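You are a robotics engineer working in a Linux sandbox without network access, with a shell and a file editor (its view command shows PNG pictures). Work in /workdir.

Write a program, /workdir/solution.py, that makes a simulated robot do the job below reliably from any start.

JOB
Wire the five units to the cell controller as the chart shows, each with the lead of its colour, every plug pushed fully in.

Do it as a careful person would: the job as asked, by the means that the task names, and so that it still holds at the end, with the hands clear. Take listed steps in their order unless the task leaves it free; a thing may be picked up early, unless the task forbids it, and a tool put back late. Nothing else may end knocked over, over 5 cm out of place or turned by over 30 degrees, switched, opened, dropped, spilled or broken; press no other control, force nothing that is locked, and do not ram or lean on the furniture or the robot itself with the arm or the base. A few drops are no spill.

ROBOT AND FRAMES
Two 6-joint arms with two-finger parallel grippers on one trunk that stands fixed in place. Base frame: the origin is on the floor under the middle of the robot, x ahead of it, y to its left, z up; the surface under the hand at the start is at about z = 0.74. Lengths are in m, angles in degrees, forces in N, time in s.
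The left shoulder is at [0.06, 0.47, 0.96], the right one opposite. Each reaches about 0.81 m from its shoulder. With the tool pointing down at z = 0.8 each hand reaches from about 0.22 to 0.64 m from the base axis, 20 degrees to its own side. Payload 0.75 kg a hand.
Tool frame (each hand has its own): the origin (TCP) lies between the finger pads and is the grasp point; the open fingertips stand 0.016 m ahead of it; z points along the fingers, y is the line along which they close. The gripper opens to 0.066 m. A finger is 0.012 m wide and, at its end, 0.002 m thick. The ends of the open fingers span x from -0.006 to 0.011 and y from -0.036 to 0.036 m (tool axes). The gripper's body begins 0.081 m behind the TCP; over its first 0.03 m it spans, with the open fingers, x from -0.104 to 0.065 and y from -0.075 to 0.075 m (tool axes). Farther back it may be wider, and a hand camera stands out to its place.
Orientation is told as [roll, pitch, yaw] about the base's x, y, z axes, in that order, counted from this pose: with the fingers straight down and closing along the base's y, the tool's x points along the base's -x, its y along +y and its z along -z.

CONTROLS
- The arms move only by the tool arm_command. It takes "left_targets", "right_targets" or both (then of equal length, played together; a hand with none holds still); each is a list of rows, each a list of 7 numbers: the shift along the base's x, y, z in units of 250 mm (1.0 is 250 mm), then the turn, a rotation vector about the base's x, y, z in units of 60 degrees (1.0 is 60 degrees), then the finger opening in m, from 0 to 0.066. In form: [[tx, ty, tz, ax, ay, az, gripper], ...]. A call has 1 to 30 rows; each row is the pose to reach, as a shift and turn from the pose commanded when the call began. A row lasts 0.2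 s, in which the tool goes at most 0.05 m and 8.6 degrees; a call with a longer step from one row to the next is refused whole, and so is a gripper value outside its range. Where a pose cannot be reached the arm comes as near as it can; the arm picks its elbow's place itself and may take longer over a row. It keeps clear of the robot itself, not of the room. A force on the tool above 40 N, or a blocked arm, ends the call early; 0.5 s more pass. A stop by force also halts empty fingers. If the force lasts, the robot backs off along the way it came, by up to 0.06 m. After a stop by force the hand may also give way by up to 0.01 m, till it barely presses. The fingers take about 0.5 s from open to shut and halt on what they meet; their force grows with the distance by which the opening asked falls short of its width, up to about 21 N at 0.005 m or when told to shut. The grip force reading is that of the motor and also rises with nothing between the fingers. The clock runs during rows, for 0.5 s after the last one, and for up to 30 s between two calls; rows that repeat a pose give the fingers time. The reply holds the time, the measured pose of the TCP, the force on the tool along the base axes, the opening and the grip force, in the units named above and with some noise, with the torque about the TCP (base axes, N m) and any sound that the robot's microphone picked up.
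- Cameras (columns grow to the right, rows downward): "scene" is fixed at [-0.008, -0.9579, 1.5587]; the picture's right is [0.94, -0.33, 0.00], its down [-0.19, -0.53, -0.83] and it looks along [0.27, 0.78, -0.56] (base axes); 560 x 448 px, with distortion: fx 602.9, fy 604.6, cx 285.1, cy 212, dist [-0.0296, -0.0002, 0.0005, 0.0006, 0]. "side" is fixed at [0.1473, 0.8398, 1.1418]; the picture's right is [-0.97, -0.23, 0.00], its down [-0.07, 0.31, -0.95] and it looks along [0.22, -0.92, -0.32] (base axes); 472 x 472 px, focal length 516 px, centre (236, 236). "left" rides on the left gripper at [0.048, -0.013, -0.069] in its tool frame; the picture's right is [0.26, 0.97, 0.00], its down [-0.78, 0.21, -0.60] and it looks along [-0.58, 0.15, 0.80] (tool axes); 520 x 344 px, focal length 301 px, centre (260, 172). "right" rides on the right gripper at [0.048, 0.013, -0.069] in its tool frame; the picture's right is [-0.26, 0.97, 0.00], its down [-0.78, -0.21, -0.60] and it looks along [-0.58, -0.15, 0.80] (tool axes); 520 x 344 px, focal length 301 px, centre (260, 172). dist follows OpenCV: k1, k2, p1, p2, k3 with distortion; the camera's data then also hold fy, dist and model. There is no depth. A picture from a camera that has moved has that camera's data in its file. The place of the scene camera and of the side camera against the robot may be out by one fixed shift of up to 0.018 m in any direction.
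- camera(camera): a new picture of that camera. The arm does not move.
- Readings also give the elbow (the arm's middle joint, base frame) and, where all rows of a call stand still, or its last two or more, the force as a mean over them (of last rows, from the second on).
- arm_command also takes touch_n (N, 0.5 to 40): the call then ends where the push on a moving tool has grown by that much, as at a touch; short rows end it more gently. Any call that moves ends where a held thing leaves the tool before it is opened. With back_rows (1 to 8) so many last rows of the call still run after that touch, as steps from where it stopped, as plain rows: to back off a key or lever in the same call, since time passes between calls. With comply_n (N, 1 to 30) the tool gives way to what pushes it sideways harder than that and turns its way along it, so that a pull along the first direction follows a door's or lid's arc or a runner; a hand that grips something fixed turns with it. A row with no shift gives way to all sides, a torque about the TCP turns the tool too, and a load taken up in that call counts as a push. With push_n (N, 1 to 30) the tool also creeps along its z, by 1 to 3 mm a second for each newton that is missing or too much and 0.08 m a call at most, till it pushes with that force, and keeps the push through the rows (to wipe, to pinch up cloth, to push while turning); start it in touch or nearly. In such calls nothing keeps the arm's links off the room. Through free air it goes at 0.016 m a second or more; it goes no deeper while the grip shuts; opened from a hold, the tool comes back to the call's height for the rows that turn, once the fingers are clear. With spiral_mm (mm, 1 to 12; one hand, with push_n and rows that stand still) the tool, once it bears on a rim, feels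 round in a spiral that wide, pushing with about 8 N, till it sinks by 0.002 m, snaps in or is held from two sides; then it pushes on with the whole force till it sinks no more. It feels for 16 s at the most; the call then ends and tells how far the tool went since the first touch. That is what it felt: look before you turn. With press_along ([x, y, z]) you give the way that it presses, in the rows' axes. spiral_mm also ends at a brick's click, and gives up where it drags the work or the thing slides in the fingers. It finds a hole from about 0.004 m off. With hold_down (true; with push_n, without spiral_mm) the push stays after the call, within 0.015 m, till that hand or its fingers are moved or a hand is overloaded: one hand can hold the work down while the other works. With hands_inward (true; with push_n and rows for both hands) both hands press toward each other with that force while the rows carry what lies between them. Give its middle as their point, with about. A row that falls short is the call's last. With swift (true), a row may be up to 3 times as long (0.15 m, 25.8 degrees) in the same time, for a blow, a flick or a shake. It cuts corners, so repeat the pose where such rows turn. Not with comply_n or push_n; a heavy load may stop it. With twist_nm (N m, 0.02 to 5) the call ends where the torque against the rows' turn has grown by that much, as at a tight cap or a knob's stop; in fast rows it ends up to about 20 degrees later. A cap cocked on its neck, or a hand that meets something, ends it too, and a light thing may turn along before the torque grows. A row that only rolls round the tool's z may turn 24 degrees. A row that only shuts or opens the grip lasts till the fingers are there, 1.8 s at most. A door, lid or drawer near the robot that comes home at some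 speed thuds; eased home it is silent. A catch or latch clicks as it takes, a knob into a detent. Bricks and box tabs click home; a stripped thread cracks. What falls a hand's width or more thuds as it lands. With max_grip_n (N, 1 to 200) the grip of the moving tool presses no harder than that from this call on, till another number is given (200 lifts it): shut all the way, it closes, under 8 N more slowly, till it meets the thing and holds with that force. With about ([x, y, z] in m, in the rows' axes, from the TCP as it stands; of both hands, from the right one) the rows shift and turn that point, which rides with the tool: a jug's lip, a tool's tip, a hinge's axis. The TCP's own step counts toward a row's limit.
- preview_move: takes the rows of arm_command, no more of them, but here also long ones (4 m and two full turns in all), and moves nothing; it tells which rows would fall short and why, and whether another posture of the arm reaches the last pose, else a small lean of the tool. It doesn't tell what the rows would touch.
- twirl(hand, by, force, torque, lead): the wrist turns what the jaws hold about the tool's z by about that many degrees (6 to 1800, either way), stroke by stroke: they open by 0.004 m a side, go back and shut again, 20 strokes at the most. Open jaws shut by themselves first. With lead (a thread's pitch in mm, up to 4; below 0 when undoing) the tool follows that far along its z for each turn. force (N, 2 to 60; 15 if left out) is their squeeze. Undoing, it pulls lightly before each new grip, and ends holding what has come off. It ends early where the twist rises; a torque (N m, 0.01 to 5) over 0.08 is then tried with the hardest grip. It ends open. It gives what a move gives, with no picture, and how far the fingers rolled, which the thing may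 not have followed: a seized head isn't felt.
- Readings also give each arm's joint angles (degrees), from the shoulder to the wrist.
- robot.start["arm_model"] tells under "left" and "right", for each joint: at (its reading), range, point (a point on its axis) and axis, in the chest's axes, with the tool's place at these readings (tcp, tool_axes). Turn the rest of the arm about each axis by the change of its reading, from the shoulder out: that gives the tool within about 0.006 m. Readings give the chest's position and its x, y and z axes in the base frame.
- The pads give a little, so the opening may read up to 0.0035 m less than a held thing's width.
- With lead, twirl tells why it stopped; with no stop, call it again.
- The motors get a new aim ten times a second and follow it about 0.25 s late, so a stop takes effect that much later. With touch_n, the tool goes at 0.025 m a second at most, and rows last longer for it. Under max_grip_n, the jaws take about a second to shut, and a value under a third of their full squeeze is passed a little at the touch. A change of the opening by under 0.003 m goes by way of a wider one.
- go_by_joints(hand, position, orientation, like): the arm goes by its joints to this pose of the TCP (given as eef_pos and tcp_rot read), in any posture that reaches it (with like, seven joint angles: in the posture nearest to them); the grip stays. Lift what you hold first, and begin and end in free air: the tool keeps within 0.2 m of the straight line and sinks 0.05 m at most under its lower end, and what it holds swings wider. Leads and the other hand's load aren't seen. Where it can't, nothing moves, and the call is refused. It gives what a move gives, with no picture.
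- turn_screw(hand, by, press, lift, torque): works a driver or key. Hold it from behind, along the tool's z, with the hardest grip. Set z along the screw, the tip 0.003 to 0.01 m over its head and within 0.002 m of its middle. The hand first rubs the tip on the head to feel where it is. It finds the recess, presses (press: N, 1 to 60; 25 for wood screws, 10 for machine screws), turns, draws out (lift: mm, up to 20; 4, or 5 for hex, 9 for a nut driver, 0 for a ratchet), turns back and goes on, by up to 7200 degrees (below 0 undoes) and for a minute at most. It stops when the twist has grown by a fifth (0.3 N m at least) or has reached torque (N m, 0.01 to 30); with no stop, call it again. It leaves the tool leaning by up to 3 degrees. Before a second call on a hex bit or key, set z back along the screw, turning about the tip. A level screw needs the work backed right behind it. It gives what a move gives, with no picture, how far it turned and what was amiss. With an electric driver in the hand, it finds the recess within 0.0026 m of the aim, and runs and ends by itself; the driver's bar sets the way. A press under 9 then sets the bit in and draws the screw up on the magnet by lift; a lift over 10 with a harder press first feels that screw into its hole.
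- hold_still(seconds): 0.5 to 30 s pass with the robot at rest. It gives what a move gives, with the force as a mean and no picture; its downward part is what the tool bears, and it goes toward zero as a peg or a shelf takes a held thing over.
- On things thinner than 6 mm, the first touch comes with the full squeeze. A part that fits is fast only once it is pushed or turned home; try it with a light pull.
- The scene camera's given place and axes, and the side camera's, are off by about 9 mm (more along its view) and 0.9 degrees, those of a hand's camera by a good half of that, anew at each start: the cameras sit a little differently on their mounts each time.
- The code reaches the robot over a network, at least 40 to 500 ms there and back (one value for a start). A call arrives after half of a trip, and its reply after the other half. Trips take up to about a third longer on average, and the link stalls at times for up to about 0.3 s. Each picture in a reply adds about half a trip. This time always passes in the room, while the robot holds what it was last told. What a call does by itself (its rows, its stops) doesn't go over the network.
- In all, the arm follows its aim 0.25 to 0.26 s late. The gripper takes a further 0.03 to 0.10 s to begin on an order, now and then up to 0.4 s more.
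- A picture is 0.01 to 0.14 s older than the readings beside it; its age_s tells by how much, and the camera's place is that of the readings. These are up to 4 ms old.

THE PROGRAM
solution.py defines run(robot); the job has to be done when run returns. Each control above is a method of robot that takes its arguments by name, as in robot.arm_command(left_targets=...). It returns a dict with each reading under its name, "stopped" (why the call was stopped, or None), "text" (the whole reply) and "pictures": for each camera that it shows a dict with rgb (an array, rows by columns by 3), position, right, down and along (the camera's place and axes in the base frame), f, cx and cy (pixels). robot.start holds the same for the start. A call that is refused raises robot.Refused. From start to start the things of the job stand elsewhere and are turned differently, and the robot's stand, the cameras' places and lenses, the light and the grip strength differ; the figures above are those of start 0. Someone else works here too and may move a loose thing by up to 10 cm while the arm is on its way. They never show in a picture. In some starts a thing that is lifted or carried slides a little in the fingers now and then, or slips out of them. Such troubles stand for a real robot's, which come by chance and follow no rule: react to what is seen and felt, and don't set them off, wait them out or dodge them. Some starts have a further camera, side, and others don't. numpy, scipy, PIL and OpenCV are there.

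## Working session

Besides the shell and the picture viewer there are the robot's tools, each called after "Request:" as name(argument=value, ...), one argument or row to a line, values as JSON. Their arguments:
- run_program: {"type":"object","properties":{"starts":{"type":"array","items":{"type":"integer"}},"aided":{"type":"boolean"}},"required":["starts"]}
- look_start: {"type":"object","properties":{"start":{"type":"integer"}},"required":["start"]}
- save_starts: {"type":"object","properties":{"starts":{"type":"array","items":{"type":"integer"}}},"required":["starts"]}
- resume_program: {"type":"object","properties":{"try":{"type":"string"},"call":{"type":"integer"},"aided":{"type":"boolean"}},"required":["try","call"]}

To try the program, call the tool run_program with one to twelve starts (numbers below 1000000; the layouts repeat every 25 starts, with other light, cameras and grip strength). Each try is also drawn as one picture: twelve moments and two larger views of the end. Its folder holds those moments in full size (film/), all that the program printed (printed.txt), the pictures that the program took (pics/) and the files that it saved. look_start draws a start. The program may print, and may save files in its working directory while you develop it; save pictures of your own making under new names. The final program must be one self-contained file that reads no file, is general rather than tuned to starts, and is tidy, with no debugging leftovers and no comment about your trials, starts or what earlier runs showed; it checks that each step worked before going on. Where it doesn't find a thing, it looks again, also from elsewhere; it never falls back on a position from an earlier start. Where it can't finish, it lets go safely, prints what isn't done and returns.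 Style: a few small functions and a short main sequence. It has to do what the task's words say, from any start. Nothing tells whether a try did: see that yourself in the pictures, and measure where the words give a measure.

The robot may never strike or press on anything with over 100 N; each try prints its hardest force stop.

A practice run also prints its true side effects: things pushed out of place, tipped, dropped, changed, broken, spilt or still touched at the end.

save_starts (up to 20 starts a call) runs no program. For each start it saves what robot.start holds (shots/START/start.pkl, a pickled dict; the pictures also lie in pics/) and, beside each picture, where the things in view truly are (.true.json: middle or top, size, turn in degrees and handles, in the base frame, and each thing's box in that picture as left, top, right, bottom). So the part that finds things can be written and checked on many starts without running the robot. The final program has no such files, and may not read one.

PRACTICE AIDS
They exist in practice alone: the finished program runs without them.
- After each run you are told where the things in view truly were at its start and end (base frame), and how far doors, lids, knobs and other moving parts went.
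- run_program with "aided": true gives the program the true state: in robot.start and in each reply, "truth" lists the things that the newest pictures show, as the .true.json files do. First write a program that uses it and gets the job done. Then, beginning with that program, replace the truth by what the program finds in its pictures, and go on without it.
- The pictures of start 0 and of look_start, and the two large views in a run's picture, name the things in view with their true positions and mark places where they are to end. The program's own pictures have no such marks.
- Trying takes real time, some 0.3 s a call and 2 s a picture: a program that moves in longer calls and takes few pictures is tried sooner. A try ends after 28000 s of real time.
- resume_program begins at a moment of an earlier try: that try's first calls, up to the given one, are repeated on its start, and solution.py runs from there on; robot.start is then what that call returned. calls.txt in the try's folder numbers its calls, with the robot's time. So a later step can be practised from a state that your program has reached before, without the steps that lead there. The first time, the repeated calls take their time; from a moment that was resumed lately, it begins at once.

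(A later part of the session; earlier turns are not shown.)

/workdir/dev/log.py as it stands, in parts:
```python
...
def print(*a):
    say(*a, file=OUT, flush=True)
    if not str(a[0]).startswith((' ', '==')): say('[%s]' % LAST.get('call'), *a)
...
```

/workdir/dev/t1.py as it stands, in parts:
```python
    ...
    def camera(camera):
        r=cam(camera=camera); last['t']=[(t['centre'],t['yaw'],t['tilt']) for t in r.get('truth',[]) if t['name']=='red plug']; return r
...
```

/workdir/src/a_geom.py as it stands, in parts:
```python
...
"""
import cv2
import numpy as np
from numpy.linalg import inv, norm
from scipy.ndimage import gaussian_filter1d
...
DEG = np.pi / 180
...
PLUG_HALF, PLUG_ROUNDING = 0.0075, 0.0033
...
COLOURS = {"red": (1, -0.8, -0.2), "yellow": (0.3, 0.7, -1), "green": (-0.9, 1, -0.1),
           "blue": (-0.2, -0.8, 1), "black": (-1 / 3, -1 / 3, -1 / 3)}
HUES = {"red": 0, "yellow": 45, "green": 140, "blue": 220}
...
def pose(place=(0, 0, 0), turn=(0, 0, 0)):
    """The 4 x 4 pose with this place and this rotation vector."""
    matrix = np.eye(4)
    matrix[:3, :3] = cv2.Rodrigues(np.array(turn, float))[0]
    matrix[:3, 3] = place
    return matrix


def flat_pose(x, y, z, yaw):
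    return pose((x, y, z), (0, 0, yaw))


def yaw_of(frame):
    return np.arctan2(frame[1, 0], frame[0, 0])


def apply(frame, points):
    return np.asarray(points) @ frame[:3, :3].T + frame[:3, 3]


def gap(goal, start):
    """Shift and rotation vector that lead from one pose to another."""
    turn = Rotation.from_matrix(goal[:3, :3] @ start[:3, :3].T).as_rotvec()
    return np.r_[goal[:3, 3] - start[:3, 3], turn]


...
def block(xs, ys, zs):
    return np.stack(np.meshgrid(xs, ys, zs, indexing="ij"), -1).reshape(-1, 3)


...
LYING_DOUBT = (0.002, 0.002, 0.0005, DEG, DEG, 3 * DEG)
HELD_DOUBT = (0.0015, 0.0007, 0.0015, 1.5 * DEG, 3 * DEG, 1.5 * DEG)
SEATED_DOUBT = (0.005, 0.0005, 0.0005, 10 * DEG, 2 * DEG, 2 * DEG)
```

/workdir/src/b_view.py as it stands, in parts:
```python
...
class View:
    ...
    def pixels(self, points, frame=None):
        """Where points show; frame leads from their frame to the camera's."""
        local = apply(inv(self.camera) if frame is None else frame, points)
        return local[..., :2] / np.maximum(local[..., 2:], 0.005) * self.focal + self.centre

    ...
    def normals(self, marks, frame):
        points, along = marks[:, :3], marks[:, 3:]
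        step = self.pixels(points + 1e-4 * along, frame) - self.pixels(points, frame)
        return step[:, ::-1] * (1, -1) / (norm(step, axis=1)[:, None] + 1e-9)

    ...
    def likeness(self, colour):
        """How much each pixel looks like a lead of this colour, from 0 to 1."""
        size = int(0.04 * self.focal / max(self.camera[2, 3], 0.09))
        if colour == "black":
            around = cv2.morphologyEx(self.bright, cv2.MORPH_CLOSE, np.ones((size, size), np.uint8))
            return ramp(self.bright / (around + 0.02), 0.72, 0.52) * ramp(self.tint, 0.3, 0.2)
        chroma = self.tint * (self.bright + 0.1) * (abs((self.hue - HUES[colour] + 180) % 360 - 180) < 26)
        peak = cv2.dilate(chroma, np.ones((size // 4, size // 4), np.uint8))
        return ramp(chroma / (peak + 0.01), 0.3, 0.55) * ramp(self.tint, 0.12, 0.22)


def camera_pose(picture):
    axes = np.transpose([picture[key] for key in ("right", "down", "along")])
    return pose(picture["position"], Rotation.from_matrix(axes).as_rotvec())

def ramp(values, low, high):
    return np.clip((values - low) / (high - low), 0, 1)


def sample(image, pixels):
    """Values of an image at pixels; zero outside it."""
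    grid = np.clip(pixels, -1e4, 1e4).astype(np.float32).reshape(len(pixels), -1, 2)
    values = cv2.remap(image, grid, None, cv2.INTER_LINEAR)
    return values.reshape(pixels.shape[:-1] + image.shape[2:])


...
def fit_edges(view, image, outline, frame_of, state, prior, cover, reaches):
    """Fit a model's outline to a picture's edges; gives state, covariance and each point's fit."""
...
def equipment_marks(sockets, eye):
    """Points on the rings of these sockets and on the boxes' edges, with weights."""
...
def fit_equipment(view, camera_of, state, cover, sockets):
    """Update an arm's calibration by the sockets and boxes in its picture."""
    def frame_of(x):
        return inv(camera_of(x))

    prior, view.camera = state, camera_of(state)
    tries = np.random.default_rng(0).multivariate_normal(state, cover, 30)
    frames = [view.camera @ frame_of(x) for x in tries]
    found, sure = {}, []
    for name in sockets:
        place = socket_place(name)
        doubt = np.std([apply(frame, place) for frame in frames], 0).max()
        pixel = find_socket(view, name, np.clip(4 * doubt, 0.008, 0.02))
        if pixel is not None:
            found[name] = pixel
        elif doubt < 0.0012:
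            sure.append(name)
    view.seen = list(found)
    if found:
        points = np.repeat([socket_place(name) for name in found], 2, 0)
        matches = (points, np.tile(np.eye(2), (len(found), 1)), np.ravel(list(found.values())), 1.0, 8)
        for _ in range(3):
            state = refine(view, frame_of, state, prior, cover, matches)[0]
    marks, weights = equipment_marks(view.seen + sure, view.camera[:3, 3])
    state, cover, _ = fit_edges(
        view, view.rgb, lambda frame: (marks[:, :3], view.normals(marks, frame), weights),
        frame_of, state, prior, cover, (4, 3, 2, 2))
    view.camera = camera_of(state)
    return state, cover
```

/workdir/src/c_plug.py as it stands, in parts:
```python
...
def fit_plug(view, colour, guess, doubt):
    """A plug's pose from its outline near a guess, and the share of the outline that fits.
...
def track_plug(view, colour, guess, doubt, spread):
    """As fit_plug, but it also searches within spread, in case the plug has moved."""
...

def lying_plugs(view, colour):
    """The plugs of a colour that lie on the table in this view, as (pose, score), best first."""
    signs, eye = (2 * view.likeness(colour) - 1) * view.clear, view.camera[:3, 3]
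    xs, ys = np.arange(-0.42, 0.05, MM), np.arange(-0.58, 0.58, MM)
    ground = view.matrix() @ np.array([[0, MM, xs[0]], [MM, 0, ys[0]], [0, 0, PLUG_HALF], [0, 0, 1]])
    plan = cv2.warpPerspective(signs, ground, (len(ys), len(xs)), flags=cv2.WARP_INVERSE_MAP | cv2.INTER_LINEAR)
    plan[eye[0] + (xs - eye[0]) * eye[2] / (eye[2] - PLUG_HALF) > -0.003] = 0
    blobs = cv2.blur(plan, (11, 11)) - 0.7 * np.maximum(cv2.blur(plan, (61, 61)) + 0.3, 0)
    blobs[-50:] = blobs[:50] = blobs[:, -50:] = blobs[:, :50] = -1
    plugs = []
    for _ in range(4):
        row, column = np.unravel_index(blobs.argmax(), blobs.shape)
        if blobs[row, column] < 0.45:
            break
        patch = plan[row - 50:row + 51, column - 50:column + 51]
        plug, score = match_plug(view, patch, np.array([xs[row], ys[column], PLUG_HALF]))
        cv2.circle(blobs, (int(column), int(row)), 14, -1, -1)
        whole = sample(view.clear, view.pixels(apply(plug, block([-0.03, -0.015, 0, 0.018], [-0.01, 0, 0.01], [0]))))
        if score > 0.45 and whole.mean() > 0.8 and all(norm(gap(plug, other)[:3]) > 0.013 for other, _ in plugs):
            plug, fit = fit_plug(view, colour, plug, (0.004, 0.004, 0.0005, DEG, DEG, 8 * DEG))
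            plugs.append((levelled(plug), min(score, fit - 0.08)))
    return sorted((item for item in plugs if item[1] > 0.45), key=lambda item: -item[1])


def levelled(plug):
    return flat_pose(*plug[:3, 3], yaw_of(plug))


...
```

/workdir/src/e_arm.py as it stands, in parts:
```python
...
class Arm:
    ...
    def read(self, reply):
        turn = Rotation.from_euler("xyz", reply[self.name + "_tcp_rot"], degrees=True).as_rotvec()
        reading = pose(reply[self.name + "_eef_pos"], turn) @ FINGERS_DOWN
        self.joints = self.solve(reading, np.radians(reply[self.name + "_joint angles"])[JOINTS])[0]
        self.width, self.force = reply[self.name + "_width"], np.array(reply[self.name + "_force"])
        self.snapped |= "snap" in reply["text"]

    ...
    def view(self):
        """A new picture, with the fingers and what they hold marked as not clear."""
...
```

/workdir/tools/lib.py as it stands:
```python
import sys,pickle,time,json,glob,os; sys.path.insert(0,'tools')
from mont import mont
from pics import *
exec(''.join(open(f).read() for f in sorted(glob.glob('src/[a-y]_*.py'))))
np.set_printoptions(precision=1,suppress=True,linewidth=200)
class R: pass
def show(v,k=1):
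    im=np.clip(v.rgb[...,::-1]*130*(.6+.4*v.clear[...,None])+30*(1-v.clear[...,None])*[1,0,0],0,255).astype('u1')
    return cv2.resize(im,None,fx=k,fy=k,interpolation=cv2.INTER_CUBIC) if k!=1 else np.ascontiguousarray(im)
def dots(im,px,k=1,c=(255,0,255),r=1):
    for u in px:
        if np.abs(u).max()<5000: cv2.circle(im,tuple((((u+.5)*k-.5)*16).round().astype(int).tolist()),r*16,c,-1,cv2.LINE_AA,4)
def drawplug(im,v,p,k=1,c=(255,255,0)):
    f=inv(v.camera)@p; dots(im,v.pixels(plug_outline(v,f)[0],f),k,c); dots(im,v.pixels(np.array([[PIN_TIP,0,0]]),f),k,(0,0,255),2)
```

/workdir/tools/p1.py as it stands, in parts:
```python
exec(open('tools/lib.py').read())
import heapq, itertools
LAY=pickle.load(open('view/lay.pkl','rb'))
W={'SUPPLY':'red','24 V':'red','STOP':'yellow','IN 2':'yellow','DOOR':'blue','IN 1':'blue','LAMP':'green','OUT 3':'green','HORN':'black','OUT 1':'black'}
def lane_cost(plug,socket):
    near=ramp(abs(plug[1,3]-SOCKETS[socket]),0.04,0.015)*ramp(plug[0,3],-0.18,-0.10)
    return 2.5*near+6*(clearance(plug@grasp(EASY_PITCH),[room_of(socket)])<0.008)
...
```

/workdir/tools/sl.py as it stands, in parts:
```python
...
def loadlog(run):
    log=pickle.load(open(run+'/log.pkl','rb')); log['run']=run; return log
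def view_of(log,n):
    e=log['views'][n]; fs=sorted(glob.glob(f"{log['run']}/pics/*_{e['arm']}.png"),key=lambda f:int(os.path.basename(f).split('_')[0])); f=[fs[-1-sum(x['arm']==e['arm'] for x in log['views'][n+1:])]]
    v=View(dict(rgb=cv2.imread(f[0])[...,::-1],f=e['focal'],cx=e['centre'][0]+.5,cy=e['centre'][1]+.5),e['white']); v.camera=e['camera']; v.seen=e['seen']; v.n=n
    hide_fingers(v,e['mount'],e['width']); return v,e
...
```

View /workdir/view/a.png

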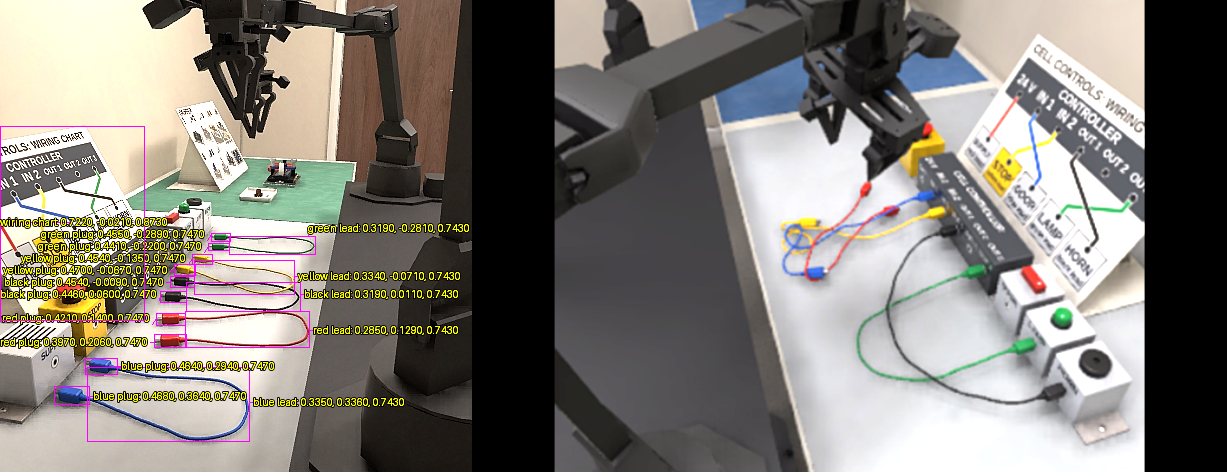

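```bash
cd /workdir; for s in 16 20; do grep -A12 '^== push_home' runs/014_start$s/log.txt | grep -E 'push_home|move . (STOPPED)? *[0-9]+ \[|SOUND' | grep -vE 'move . +0 \[' | cut -c1-120 | head -60; done | head -100
```

```text
== push_home t=97 call 43 left 24 V 0
     move l  6 [-1.2  0.6 -0.8  0.3  0.3  0.1] q [ 65. -29.  52.  58.] F [-16.7   9.    4.1]
 SOUND heard snap
     move l  9 [-0.5  0.4 -1.   0.3  0.1 -0.3] q [ 64. -29.  52.  57.] F [-22.7  13.1   2.3]
     move l  12 [-0.9  0.4 -0.8  0.1 -0.1 -0.2] q [ 64. -29.  52.  57.] F [-19.    7.1   0.6]
== push_home t=139 call 70 right LAMP 0
     move r  6 [-1.9 -0.3 -0.8 -0.3  0.5 -0. ] q [100. -19.  27.  33.] F [ 2.4  4.6 -4.7]
 SOUND heard snap
     move r  9 [-1.  -0.3 -0.8  0.1  0.1 -0.1] q [100. -19.  27.  33.] F [-22.2  -5.3   3.3]
     move r  12 [-1.6 -0.1 -0.7  0.2  0.2 -0. ] q [100. -18.  27.  32.] F [-25.2  -5.7   2.5]
== push_home t=184 call 97 left OUT 1 -30
     move l  6 [-1.2  1.  -0.9  0.1  0.1  0.1] q [ 53. -14.  28.  63.] F [-17.1  14.2   5. ]
     move l  9 [-0.9  0.9 -0.8  0.1  0.   0. ] q [ 53. -13.  28.  62.] F [-24.2  19.    2.1]
 SOUND heard snap
     move l  12 [-0.2  0.9 -0.9  0.1 -0.  -0.2] q [ 52. -13.  29.  61.] F [-26.6  18.6   2.8]
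     move l  15 [-0.2  0.9 -1.2  0.3  0.2 -0. ] q [ 52. -13.  29.  62.] F [-13.8   2.2  -8.8]
== push_home t=230 call 126 right OUT 3 0
     move r  6 [-2.1 -0.3 -0.4 -0.3  0.7  0.3] q [ 76. -22.  43.  48.] F [-0.6  5.4 -4. ]
 SOUND heard snap
     move r  9 [-0.7 -0.4 -0.6 -0.3  0.2  0.6] q [ 76. -22.  43.  47.] F [-26.2 -14.    3.2]
     move r  12 [-2.  -0.2 -0.6 -0.2  0.3  0.1] q [ 75. -22.  43.  48.] F [-24.2  -8.8   4.2]
== push_home t=274 call 153 left SUPPLY 0
     move l  6 [-1.1  1.  -1.   0.5  0.4 -0.3] q [102. -32.  28.  48.] F [-5.7 -0.1  4.6]
     move l  9 [-2.3  1.  -1.1  0.3  0.4 -0.2] q [102. -32.  28.  47.] F [-23.3   6.8   2.3]
 SOUND heard snap
     move l  12 [-1.1  0.6 -1.1  0.2  0.4 -0.4] q [101. -32.  28.  46.] F [-20.2   4.3   0.4]
     move l  15 [-0.7  0.8 -1.1  0.4  0.4 -0.5] q [101. -32.  28.  47.] F [-7.  -2.1 -7.5]
== push_home t=320 call 183 right IN 2 20
 SOUND heard snap
     move r  6 [-0.1 -0.5  0.1 -0.   0.   0.3] q [ 62. -26.  28.  68.] F [-21.8 -17.5   6.5]
     move r  9 [-1.6 -0.4  0.  -0.1  0.2  0.3] q [ 62. -26.  28.  67.] F [-30.3 -23.2   7.4]
== push_home t=367 call 212 left IN 1 -20
     move l  6 [-1.4  0.2 -1.   0.2  0.2 -0.2] q [65. -2. 39. 43.] F [ 4.4 -7.2 -1.7]
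     move l  9 [-1.4 -0.2 -0.9  0.1 -0.  -0. ] q [64. -3. 39. 43.] F [-23.6  13.4   1.6]
 SOUND heard snap
     move l  12 [-1.   0.1 -0.8  0.3  0.1 -0.1] q [64. -2. 39. 43.] F [-16.6   4.8   3.4]
     move l  15 [-1.7 -0.3 -0.8  0.   0.3  0.1] q [64. -3. 38. 43.] F [ -1.2 -12.8  -3.4]
== push_home t=451 call 261 left STOP 0
     move l  6 [-2.7  0.2 -0.5  0.2  0.2  0.1] q [ 85. -29.  40.  52.] F [-21.2   8.5   5.3]
 SOUND heard snap
     move l  9 [-1.1  0.6  0.1  0.2  0.2 -0.2] q [ 84. -29.  40.  51.] F [-21.4   9.5   1.1]
     move l  12 [-2.1  0.3 -0.4  0.3  0.2 -0.2] q [ 84. -29.  40.  51.] F [-28.5   9.8   2.9]
== push_home t=470 call 273 left STOP 0
     move l  6 [ 0.9 -0.  -1.1  0.  -0.  -0.3] q [ 85. -26.  39.  52.] F [ 8.4 -8.  -9.3]
     move l  9 [-1.  -0.1 -0.8  0.  -0.1 -0.2] q [ 85. -26.  39.  52.] F [-17.8   7.5   1.3]
     move l  12 [-2.3 -0.4 -1.   0.2  0.4 -0.3] q [ 84. -25.  40.  51.] F [-20.1   3.9   2.8]
     move l  15 [-1.5  0.7 -0.9  0.5  0.3  0.2] q [ 84. -24.  40.  48.] F [-10.1  -4.4  -6.8]
     move l  18 [-1.2  1.1 -0.7  0.3 -0.   0.1] q [ 84. -23.  39.  47.] F [-7.  -7.7 -7.3]
     move l  20 [-1.   1.  -0.3  0.3 -0.   0.2] q [ 84. -22.  39.  46.] F [-20.8   0.1  -2.1]
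== push_home t=521 call 308 right HORN -10
 SOUND heard snap
     move r  6 [-1.6  1.2  1.4  0.3  0.1 -0. ] q [104. -32.  30.  37.] F [-24.8  -4.3   6.8]
     move r  9 [-3.3  1.2  1.3  0.1  0.4  0. ] q [104. -32.  30.  37.] F [-32.   -2.8   8.2]
== push_home t=613 call 363 right DOOR 0
     move r  6 [-3.7  0.   0.3 -0.3  0.8  0.3] q [ 87. -18.  38.  39.] F [-22.   -7.3   7.6]
 SOUND heard snap
     move r  9 [-2.4  0.2  0.3 -0.3  0.3  0.5] q [ 87. -18.  38.  39.] F [-22.7  -7.4   5.9]
     move r  12 [-3.7  0.4  0.3  0.   0.5  0.1] q [ 87. -17.  38.  38.] F [-33.8 -11.9   6.4]
== push_home t=671 call 393 right DOOR 0
     move r  6 [ 0.6 -0.1  0.1  0.1 -0.1  0.2] q [ 91. -27.  34.  49.] F [-16.7  -8.8  -0.7]
== push_home t=66 call 32 left 24 V 0
     move l  6 [-1.6  0.6 -0.6  0.3  0.4 -0.1] q [ 69. -26.  48.  58.] F [-13.1   6.    6.5]
 SOUND heard snap
     move l  9 [-0.1  0.4 -0.8  0.2 -0.1  0.1] q [ 68. -27.  48.  59.] F [-21.    9.    5.1]
     move l  12 [-1.5  0.3 -0.8  0.2  0.   0.1] q [ 68. -27.  48.  59.] F [-28.8  15.    4.3]
== push_home t=112 call 60 right LAMP 0
     move r  6 [-2.3 -0.5 -0.5 -0.4  0.6 -0.2] q [105. -30.  22.  48.] F [-14.3  -2.9   5.6]
     move r  9 [-1.2 -0.3 -0.4 -0.1  0.2 -0.2] q [104. -30.  21.  48.] F [-21.4  -4.8   2.7]
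 SOUND heard snap
     move r  12 [-1.9 -0.3 -0.5  0.1  0.3 -0.2] q [104. -29.  21.  47.] F [-21.6  -4.6   0.4]
     move r  15 [-1.7 -0.2 -0.7 -0.1  0.3 -0.1] q [104. -29.  21.  47.] F [-20.   -2.4   1.7]
== push_home t=158 call 89 left OUT 1 -30
     move l  6 [-1.3  0.  -0.4  0.1 -0.1 -0.1] q [ 55. -16.  27.  69.] F [-23.3  22.4   5.4]
 SOUND heard snap
     move l  9 [ 0.1  0.2 -0.5  0.2  0.1 -0.3] q [ 54. -15.  28.  68.] F [-25.8  20.5   3.5]
     move l  12 [-0.6  0.1 -0.7  0.2 -0.1 -0.2] q [ 54. -15.  28.  68.] F [-24.4  14.7   4.2]
== push_home t=204 call 117 right IN 2 20
     move r  6 [-1.4 -0.2 -0.2 -0.9  0.2  0.2] q [ 62. -28.  30.  73.] F [-16.4 -14.1   6.8]
 SOUND heard snap
     move r  9 [-1.3  0.4 -0.3 -0.4  0.2 -0.3] q [ 61. -29.  30.  74.] F [-23.5 -16.4   7.9]
     move r STOPPED 12 [-2.8  0.2 -0.2 -0.5  0.3 -0.3] q [ 61. -28.  30.  74.] F [-3.8 -3.8  2.8]
== push_home t=258 call 152 left IN 1 -20
     move l  6 [-2.4 -0.1 -0.7  0.2  0.3  0.2] q [69. -2. 34. 45.] F [-19.8  11.5   5.3]
 SOUND heard snap
     move l  9 [-0.6  0.3 -0.7  0.5 -0.   0.2] q [68. -2. 35. 45.] F [-29.1  19.5   4.3]
     move l  12 [-1.8  0.1 -0.8  0.4 -0.   0.2] q [68. -2. 35. 45.] F [-18.    6.3   7.5]
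== push_home t=321 call 194 left SUPPLY 10
     move l  6 [ 0.4  0.4 -0.6  0.  -0.3 -0.1] q [104. -56.  31.  70.] F [-18.2   4.    4.9]
 SOUND heard snap
     move l  9 [-0.   0.3 -0.3  0.2  0.1 -0.3] q [103. -54.  31.  69.] F [-21.8   7.    2.8]
     move l  12 [-1.3  0.2 -0.4  0.   0.1  0. ] q [103. -54.  31.  69.] F [-23.6   4.3   4.1]
== push_home t=366 call 221 right HORN -10
     move r  6 [-0.6 -0.8 -0.  -0.2  0.4  0.4] q [107. -37.  26.  46.] F [-19.8  -4.4   6.1]
 SOUND heard snap
     move r  9 [-0.3 -0.4 -0.3  0.1  0.4  0. ] q [106. -37.  26.  45.] F [-26.8  -7.4   4.7]
     move r  12 [-1.5 -0.2 -0.4 -0.2  0.5  0. ] q [106. -37.  27.  45.] F [-32.7  -7.7   5.3]
== push_home t=444 call 267 right OUT 3 0
     move r  6 [-2.8 -0.7 -0.9 -0.2  0.1  0.3] q [ 81. -29.  38.  58.] F [-21.1 -10.5   4.5]
     move r  9 [-3.2 -0.6 -1.1 -0.1 -0.1  0.3] q [ 81. -30.  38.  58.] F [-21.1  -8.9   2.8]
 SOUND heard snap
```

```bash
cd /workdir; cat > tools/f1.py <<'EOF'
import sys; sys.argv=sys.argv[:1]
__name__='x'; exec(open('tools/sl.py').read())
def foreign(view, colour, plug):
    top = view.pixels(apply(plug, block(np.linspace(-0.012, 0.011, 12), np.linspace(-0.005, 0.005, 8), [PLUG_HALF])))
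    others = np.max([view.likeness(name) for name in COLOURS if name != colour], 0)
    clear = sample(view.clear, top)
    return (sample(others, top) * clear).sum() / max(clear.sum(), 20), clear.sum()
for run in sorted(glob.glob('runs/014*')):
    log=loadlog(run); out=[]
    for e in log['views']:
        for c,p,f,kind,g in e['plugs']:
            if kind=='held':
                v,_=view_of(log,e['n']); s,n=foreign(v,c,p); out.append((round(float(s),2),e['n'],c,int(n)))
    print(run,len(out),sorted(out)[::-1][:10], min(o[3] for o in out))
EOF
python tools/f1.py
```

```text
runs/014_start0 61 [(0.04, 98, 'green', 83), (0.04, 26, 'green', 82), (0.03, 97, 'green', 82), (0.02, 104, 'green', 82), (0.02, 100, 'green', 84), (0.02, 99, 'green', 84), (0.01, 96, 'green', 82), (0.01, 36, 'green', 82), (0.01, 35, 'green', 82), (0.01, 34, 'green', 82)] 80
runs/014_start16 68 [(0.36, 95, 'black', 82), (0.36, 94, 'black', 82), (0.36, 93, 'black', 82), (0.36, 92, 'black', 81), (0.06, 21, 'green', 77), (0.05, 38, 'green', 76), (0.03, 39, 'green', 77), (0.02, 40, 'green', 78), (0.02, 22, 'green', 77), (0.01, 143, 'yellow', 79)] 73
runs/014_start20 57 [(0.03, 76, 'green', 85), (0.02, 20, 'green', 88), (0.02, 19, 'green', 88), (0.01, 155, 'green', 89), (0.01, 152, 'green', 87), (0.01, 98, 'blue', 89), (0.01, 79, 'green', 86), (0.01, 78, 'green', 86), (0.01, 77, 'green', 85), (0.01, 44, 'blue', 83)] 80
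runs/014_start5 58 [(0.37, 138, 'blue', 84), (0.01, 108, 'green', 82), (0.01, 107, 'green', 82), (0.01, 106, 'green', 82), (0.01, 105, 'green', 82), (0.01, 104, 'green', 82), (0.01, 97, 'green', 83), (0.01, 96, 'green', 82), (0.01, 75, 'blue', 82), (0.01, 70, 'blue', 79)] 79
```

```bash
cd /workdir; python tools/sl.py 014_start16 88-93 -r
```

```text
(no output)
```

View /workdir/view/a.png

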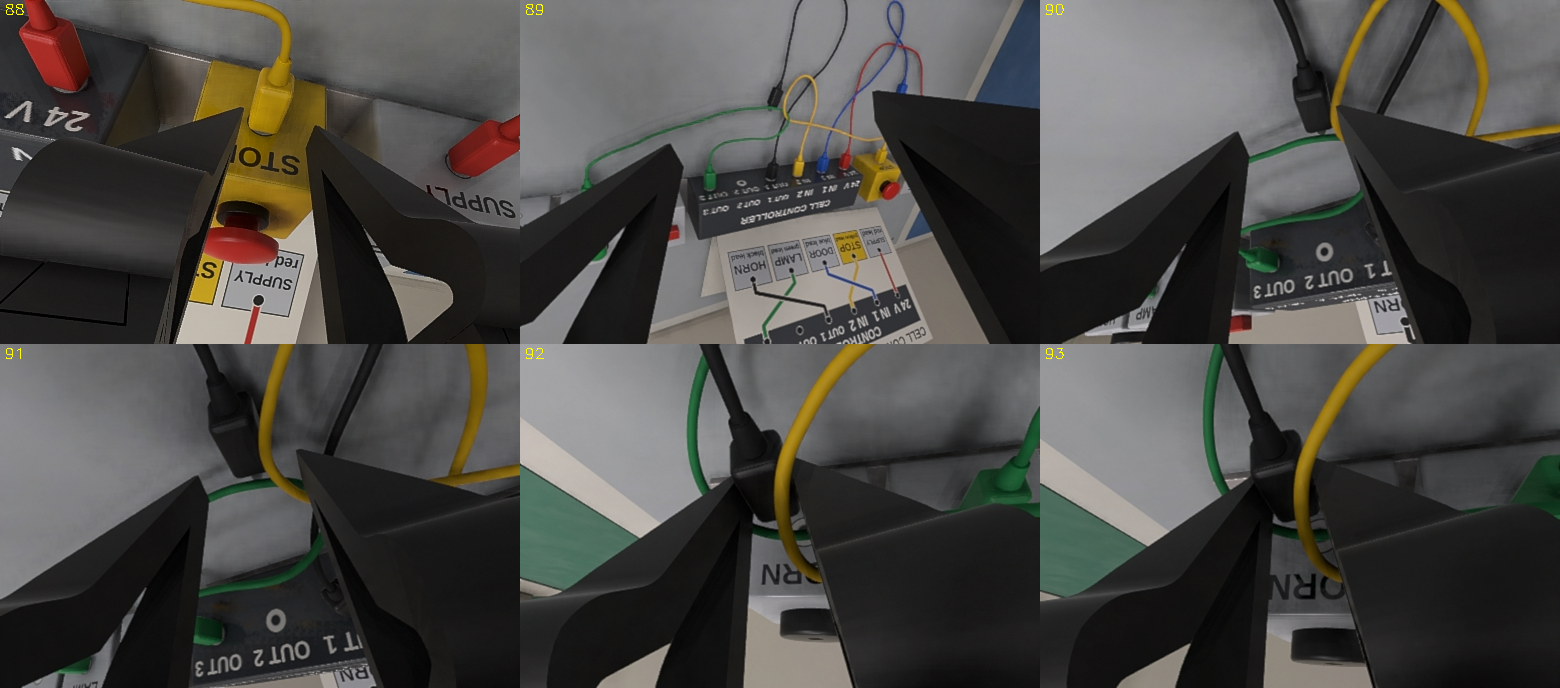

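```bash
cd /workdir; python - <<'EOF'
import re
def sub(f,a,b):
    s=open(f).read(); assert s.count(a)==1,(f,a,s.count(a)); open(f,'w').write(s.replace(a,b))
sub('src/a_geom.py','import cv2\nimport numpy as np\n','import heapq\n\nimport cv2\nimport numpy as np\n')
sub('src/a_geom.py','HELD_DOUBT =','TILTED_DOUBT = (0.002, 0.002, 0.0012, 8 * DEG, 5 * DEG, 4 * DEG)\nHELD_DOUBT =')
sub('src/b_view.py','''        return ramp(chroma / (peak + 0.01), 0.3, 0.55) * ramp(self.tint, 0.12, 0.22)
''','''        return ramp(chroma / (peak + 0.01), 0.3, 0.55) * ramp(self.tint, 0.12, 0.22)

    def others(self, colour, among=COLOURS):
        """How much each pixel looks like a lead of another colour."""
        return np.max([self.likeness(name) for name in among if name != colour], 0)
''')
sub('src/b_view.py','''    marks, weights = equipment_marks(view.seen + sure, view.camera[:3, 3])
    state, cover, _ = fit_edges(
        view, view.rgb, lambda frame: (marks[:, :3], view.normals(marks, frame), weights),
        frame_of, state, prior, cover, (4, 3, 2, 2))
''','''    if found or sure or view.camera[2, 3] > 0.2:
        marks, weights = equipment_marks(view.seen + sure, view.camera[:3, 3])
        state, cover, _ = fit_edges(
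            view, view.rgb, lambda frame: (marks[:, :3], view.normals(marks, frame), weights),
            frame_of, state, prior, cover, (4, 3, 2, 2))
''')
sub('src/c_plug.py','''def lying_plugs(view, colour):''','''def track_lying(view, colour, guess, reach):
    """As track_plug, for a plug on the table: it may stand on an edge, and other leads may cross it."""
    view.clear *= cv2.dilate(view.others(colour, HUES), np.ones((3, 3))) < 0.5
    spread = (reach, reach, 0, 0, 0, 20 * reach)
    best = track_plug(view, colour, levelled(guess), LYING_DOUBT, spread)
    for roll in np.radians([15, -15, 35, -35]) if best[1] < 0.75 else []:
        tilted = levelled(guess) @ pose((0, 0, PLUG_HALF * (abs(np.sin(roll)) + np.cos(roll) - 1)), (roll, 0, 0))
        plug, fit = fit_plug(view, colour, track_plug(view, colour, tilted, LYING_DOUBT, spread)[0], TILTED_DOUBT)
        best = max(best, (plug, fit - 0.05), key=lambda item: item[1])
    return best


def lead_across(view, colour, plug):
    """Whether another lead shows on top of a plug."""
    top = view.pixels(apply(plug, block(np.linspace(-0.012, 0.011, 12), np.linspace(-0.005, 0.005, 8), [PLUG_HALF])))
    return (sample(view.others(colour), top) * sample(view.clear, top)).mean() > 0.1


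def lying_plugs(view, colour):''')
sub('src/c_plug.py','''    return flat_pose(*plug[:3, 3], yaw_of(plug))''','''    return flat_pose(*plug[:2, 3], PLUG_HALF, yaw_of(plug))''')
EOF
cat > tools/f2.py <<'EOF'
import sys; A=sys.argv[1:]; sys.argv=sys.argv[:1]
__name__='x'; exec(open('tools/sl.py').read())
for run in sorted(glob.glob('runs/'+A[0]+'*')):
    log=loadlog(run); seen=set()
    for e in log['views']:
        for c,p,f,kind,g in e['plugs']:
            if kind=='lying' and f<float(A[1]):
                ts=[t for t in e['truth'] if t['name']==c+' plug']
                t=min(ts,key=lambda t:norm(np.array(t['centre'][:2])-e['state'][:2]-p[:2,3])) if ts else None
                key=(c,tuple(t['centre']) if t else None, round(e['camera'][2,3],2))
                if key in seen: continue
                seen.add(key)
                v,_=view_of(log,e['n']); t0=time.time(); q,s=track_lying(v,c,g,0.012)
                print(run[5:],e['n'],c,'old %.2f new %.2f'%(f,s),gap(p,np.eye(4))[:3]*1000,q[:3,3]*1000,Rotation.from_matrix(q[:3,:3]).as_euler('xyz',degrees=True),t and (t['centre'],t['yaw']+90,t['tilt']),'%.1fs'%(time.time()-t0))
EOF
python tools/f2.py 014 0.75
```

```text
014_start0 15 black old 0.73 new 0.71 [-41.  -38.9   8. ] [-40.6 -39.1   7.6] [-0.3  0.1  1.6] ([0.454, -0.009, 0.747], 2.0, 90) 1.7s
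014_start0 75 red old 0.73 new 0.82 [-99.4 175.3   7.9] [-99.4 175.3   7.9] [-0.4  0.4 19.7] ([0.397, 0.206, 0.747], 19.0, 90) 0.3s
014_start0 87 blue old 0.40 new 0.87 [-164.8  -31.2    7.6] [-166.6  -28.2   10.6] [-51.5   1.8 -31.8] ([0.327, 0.003, 0.751], -31.0, 90) 1.6s
014_start0 130 blue old 0.34 new 0.89 [-168.1  -26.8    7.5] [-167.5  -29.3   10.1] [ 38.2   1.4 -32.8] ([0.327, 0.002, 0.751], -33.0, 90) 1.4s
014_start0 136 blue old 0.43 new 0.89 [-165.2  -30.1    7.5] [-167.5  -28.4    9.9] [ 37.6   1.4 -33.3] ([0.327, 0.002, 0.751], -33.0, 90) 1.5s
014_start0 142 blue old 0.36 new 0.88 [-168.1  -25.4    7.5] [-167.8  -27.6    9.2] [ 38.4   2.1 -33.2] ([0.327, 0.002, 0.751], -33.0, 90) 1.5s
014_start16 19 green old 0.71 new 0.90 [ -97.4 -281.9    6.9] [ -97.8 -281.6    7.6] [-2.8  6.  -4.4] ([0.446, -0.301, 0.747], -4.0, 90) 1.8s
014_start16 20 green old 0.74 new 0.73 [ -97.1 -282.1    6.2] [ -97.4 -282.     6.6] [-0.6  1.1 -4.3] ([0.446, -0.301, 0.747], -4.0, 90) 1.6s
014_start16 37 green old 0.74 new 0.79 [ -91.7 -212.2    6.2] [ -92.2 -212.1    7.2] [-6.   5.6 -5.2] ([0.451, -0.231, 0.747], -4.0, 90) 1.6s
014_start16 76 yellow old 0.61 new 0.92 [-201.3   42.5    8. ] [-203.7   40.4   11.4] [17.1  3.1 39.1] ([0.341, 0.022, 0.75], 39.0, 90) 1.6s
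014_start16 77 yellow old 0.68 new 0.90 [-201.3   42.3    8.2] [-203.1   40.9   11. ] [17.9  1.7 39.4] ([0.341, 0.022, 0.75], 39.0, 90) 1.6s
014_start16 91 black old 0.66 new 0.83 [-125.4  -18.9    7.1] [-125.5  -18.9    7.3] [ -0.2   0.4 -15.4] ([0.421, -0.039, 0.747], -15.0, 90) 0.3s
014_start16 104 blue old 0.71 new 0.91 [-220.5    3.6    8.5] [-221.9    4.5   10.7] [ -1.4  -7.  -44.4] ([0.325, -0.015, 0.75], 45.0, 102) 1.6s
014_start16 105 blue old 0.64 new 0.79 [-221.4    4.     9.7] [-222.2    5.2   10.9] [  1.7  -6.  -45.3] ([0.325, -0.015, 0.75], 45.0, 102) 1.6s
014_start16 129 yellow old 0.64 new 0.68 [-132.8 -194.7    7.2] [-132.8 -194.7    7.2] [ -0.6   0.5 120. ] ([0.411, -0.216, 0.748], -61.0, 90) 1.6s
014_start16 130 yellow old 0.08 new 0.88 [-132.1 -193.5    7.3] [-145.4 -200.3    7.2] [ -0.3   0.7 126.9] ([0.398, -0.222, 0.747], -53.0, 90) 0.3s
014_start16 132 yellow old 0.72 new 0.81 [-145.1 -201.3    7.2] [-145.  -201.3    7.2] [ -0.    0.7 126.8] ([0.398, -0.222, 0.747], -53.0, 90) 0.3s
014_start20 62 black old 0.72 new 0.82 [-114.   -53.4    7.4] [-113.9  -53.4    7.4] [ -0.4   0.5 -24.5] ([0.43, -0.073, 0.747], -24.0, 90) 0.3s
014_start20 83 yellow old 0.52 new 0.91 [-191.1   33.1    7.9] [-193.6   30.9   11.4] [-66.    3.   38.3] ([0.348, 0.011, 0.75], 37.0, 90) 1.6s
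014_start20 93 blue old 0.65 new 0.83 [-234.4   59.7    6.8] [-232.9   60.     7.6] [ 1.3 12.1 16. ] ([0.315, 0.042, 0.749], 14.0, 83) 1.5s
014_start20 94 blue old 0.67 new 0.91 [-231.4   60.8    6.5] [-230.3   61.1    7.1] [-2.1 10.9 13.3] ([0.315, 0.042, 0.749], 14.0, 83) 1.6s
014_start20 107 yellow old 0.44 new 0.90 [-191.4   34.2    7.7] [-195.    31.2   12.8] [26.3  1.9 38.2] ([0.348, 0.011, 0.75], 38.0, 90) 1.8s
014_start20 124 yellow old 0.45 new 0.86 [-193.6   32.4    8.4] [-197.6   30.7   12.3] [26.2  3.6 38.2] ([0.348, 0.011, 0.75], 38.0, 90) 1.2s
014_start20 128 yellow old 0.39 new 0.89 [-193.5   31.5    7.7] [-197.2   30.4   12. ] [24.9  2.9 38.4] ([0.348, 0.01, 0.75], 38.0, 90) 1.4s
014_start20 135 yellow old 0.58 new 0.87 [-194.9   31.8    7.8] [-198.7   30.1   11.5] [26.2  3.8 38.8] ([0.348, 0.01, 0.75], 38.0, 90) 1.8s
014_start5 86 yellow old 0.41 new 0.91 [-220.8  104.2    7.5] [-228.3  105.6   12.5] [ 45.9   2.5 -12.9] ([0.317, 0.038, 0.751], -12.0, 88) 1.7s
014_start5 136 blue old 0.74 new 0.88 [-129.1  283.9    7.4] [-129.2  283.9    7.4] [-0.1  0.4 10.4] ([0.415, 0.215, 0.747], 10.0, 90) 0.3s
014_start5 137 blue old 0.70 new 0.84 [-129.5  283.8    6.6] [-130.   283.8    6.8] [ 0.3  0.9 10.7] ([0.415, 0.215, 0.747], 10.0, 90) 0.4s
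014_start5 140 blue old 0.41 new 0.91 [-242.3  -22.7    7.8] [-245.   -23.5   10.8] [-26.5  -5.6 -20.4] ([0.299, -0.092, 0.752], -3.0, 98) 2.0s
014_start5 167 yellow old 0.35 new 0.75 [-224.9  102.     7.4] [-229.6  104.    12.8] [55.4  7.4 -6.3] ([0.318, 0.035, 0.752], -4.0, 84) 1.7s
014_start5 203 yellow old 0.44 new 0.77 [-223.   103.     7.4] [-225.1  103.7    8.5] [-33.7   5.7  -8.4] ([0.318, 0.035, 0.752], -4.0, 84) 1.6s
```

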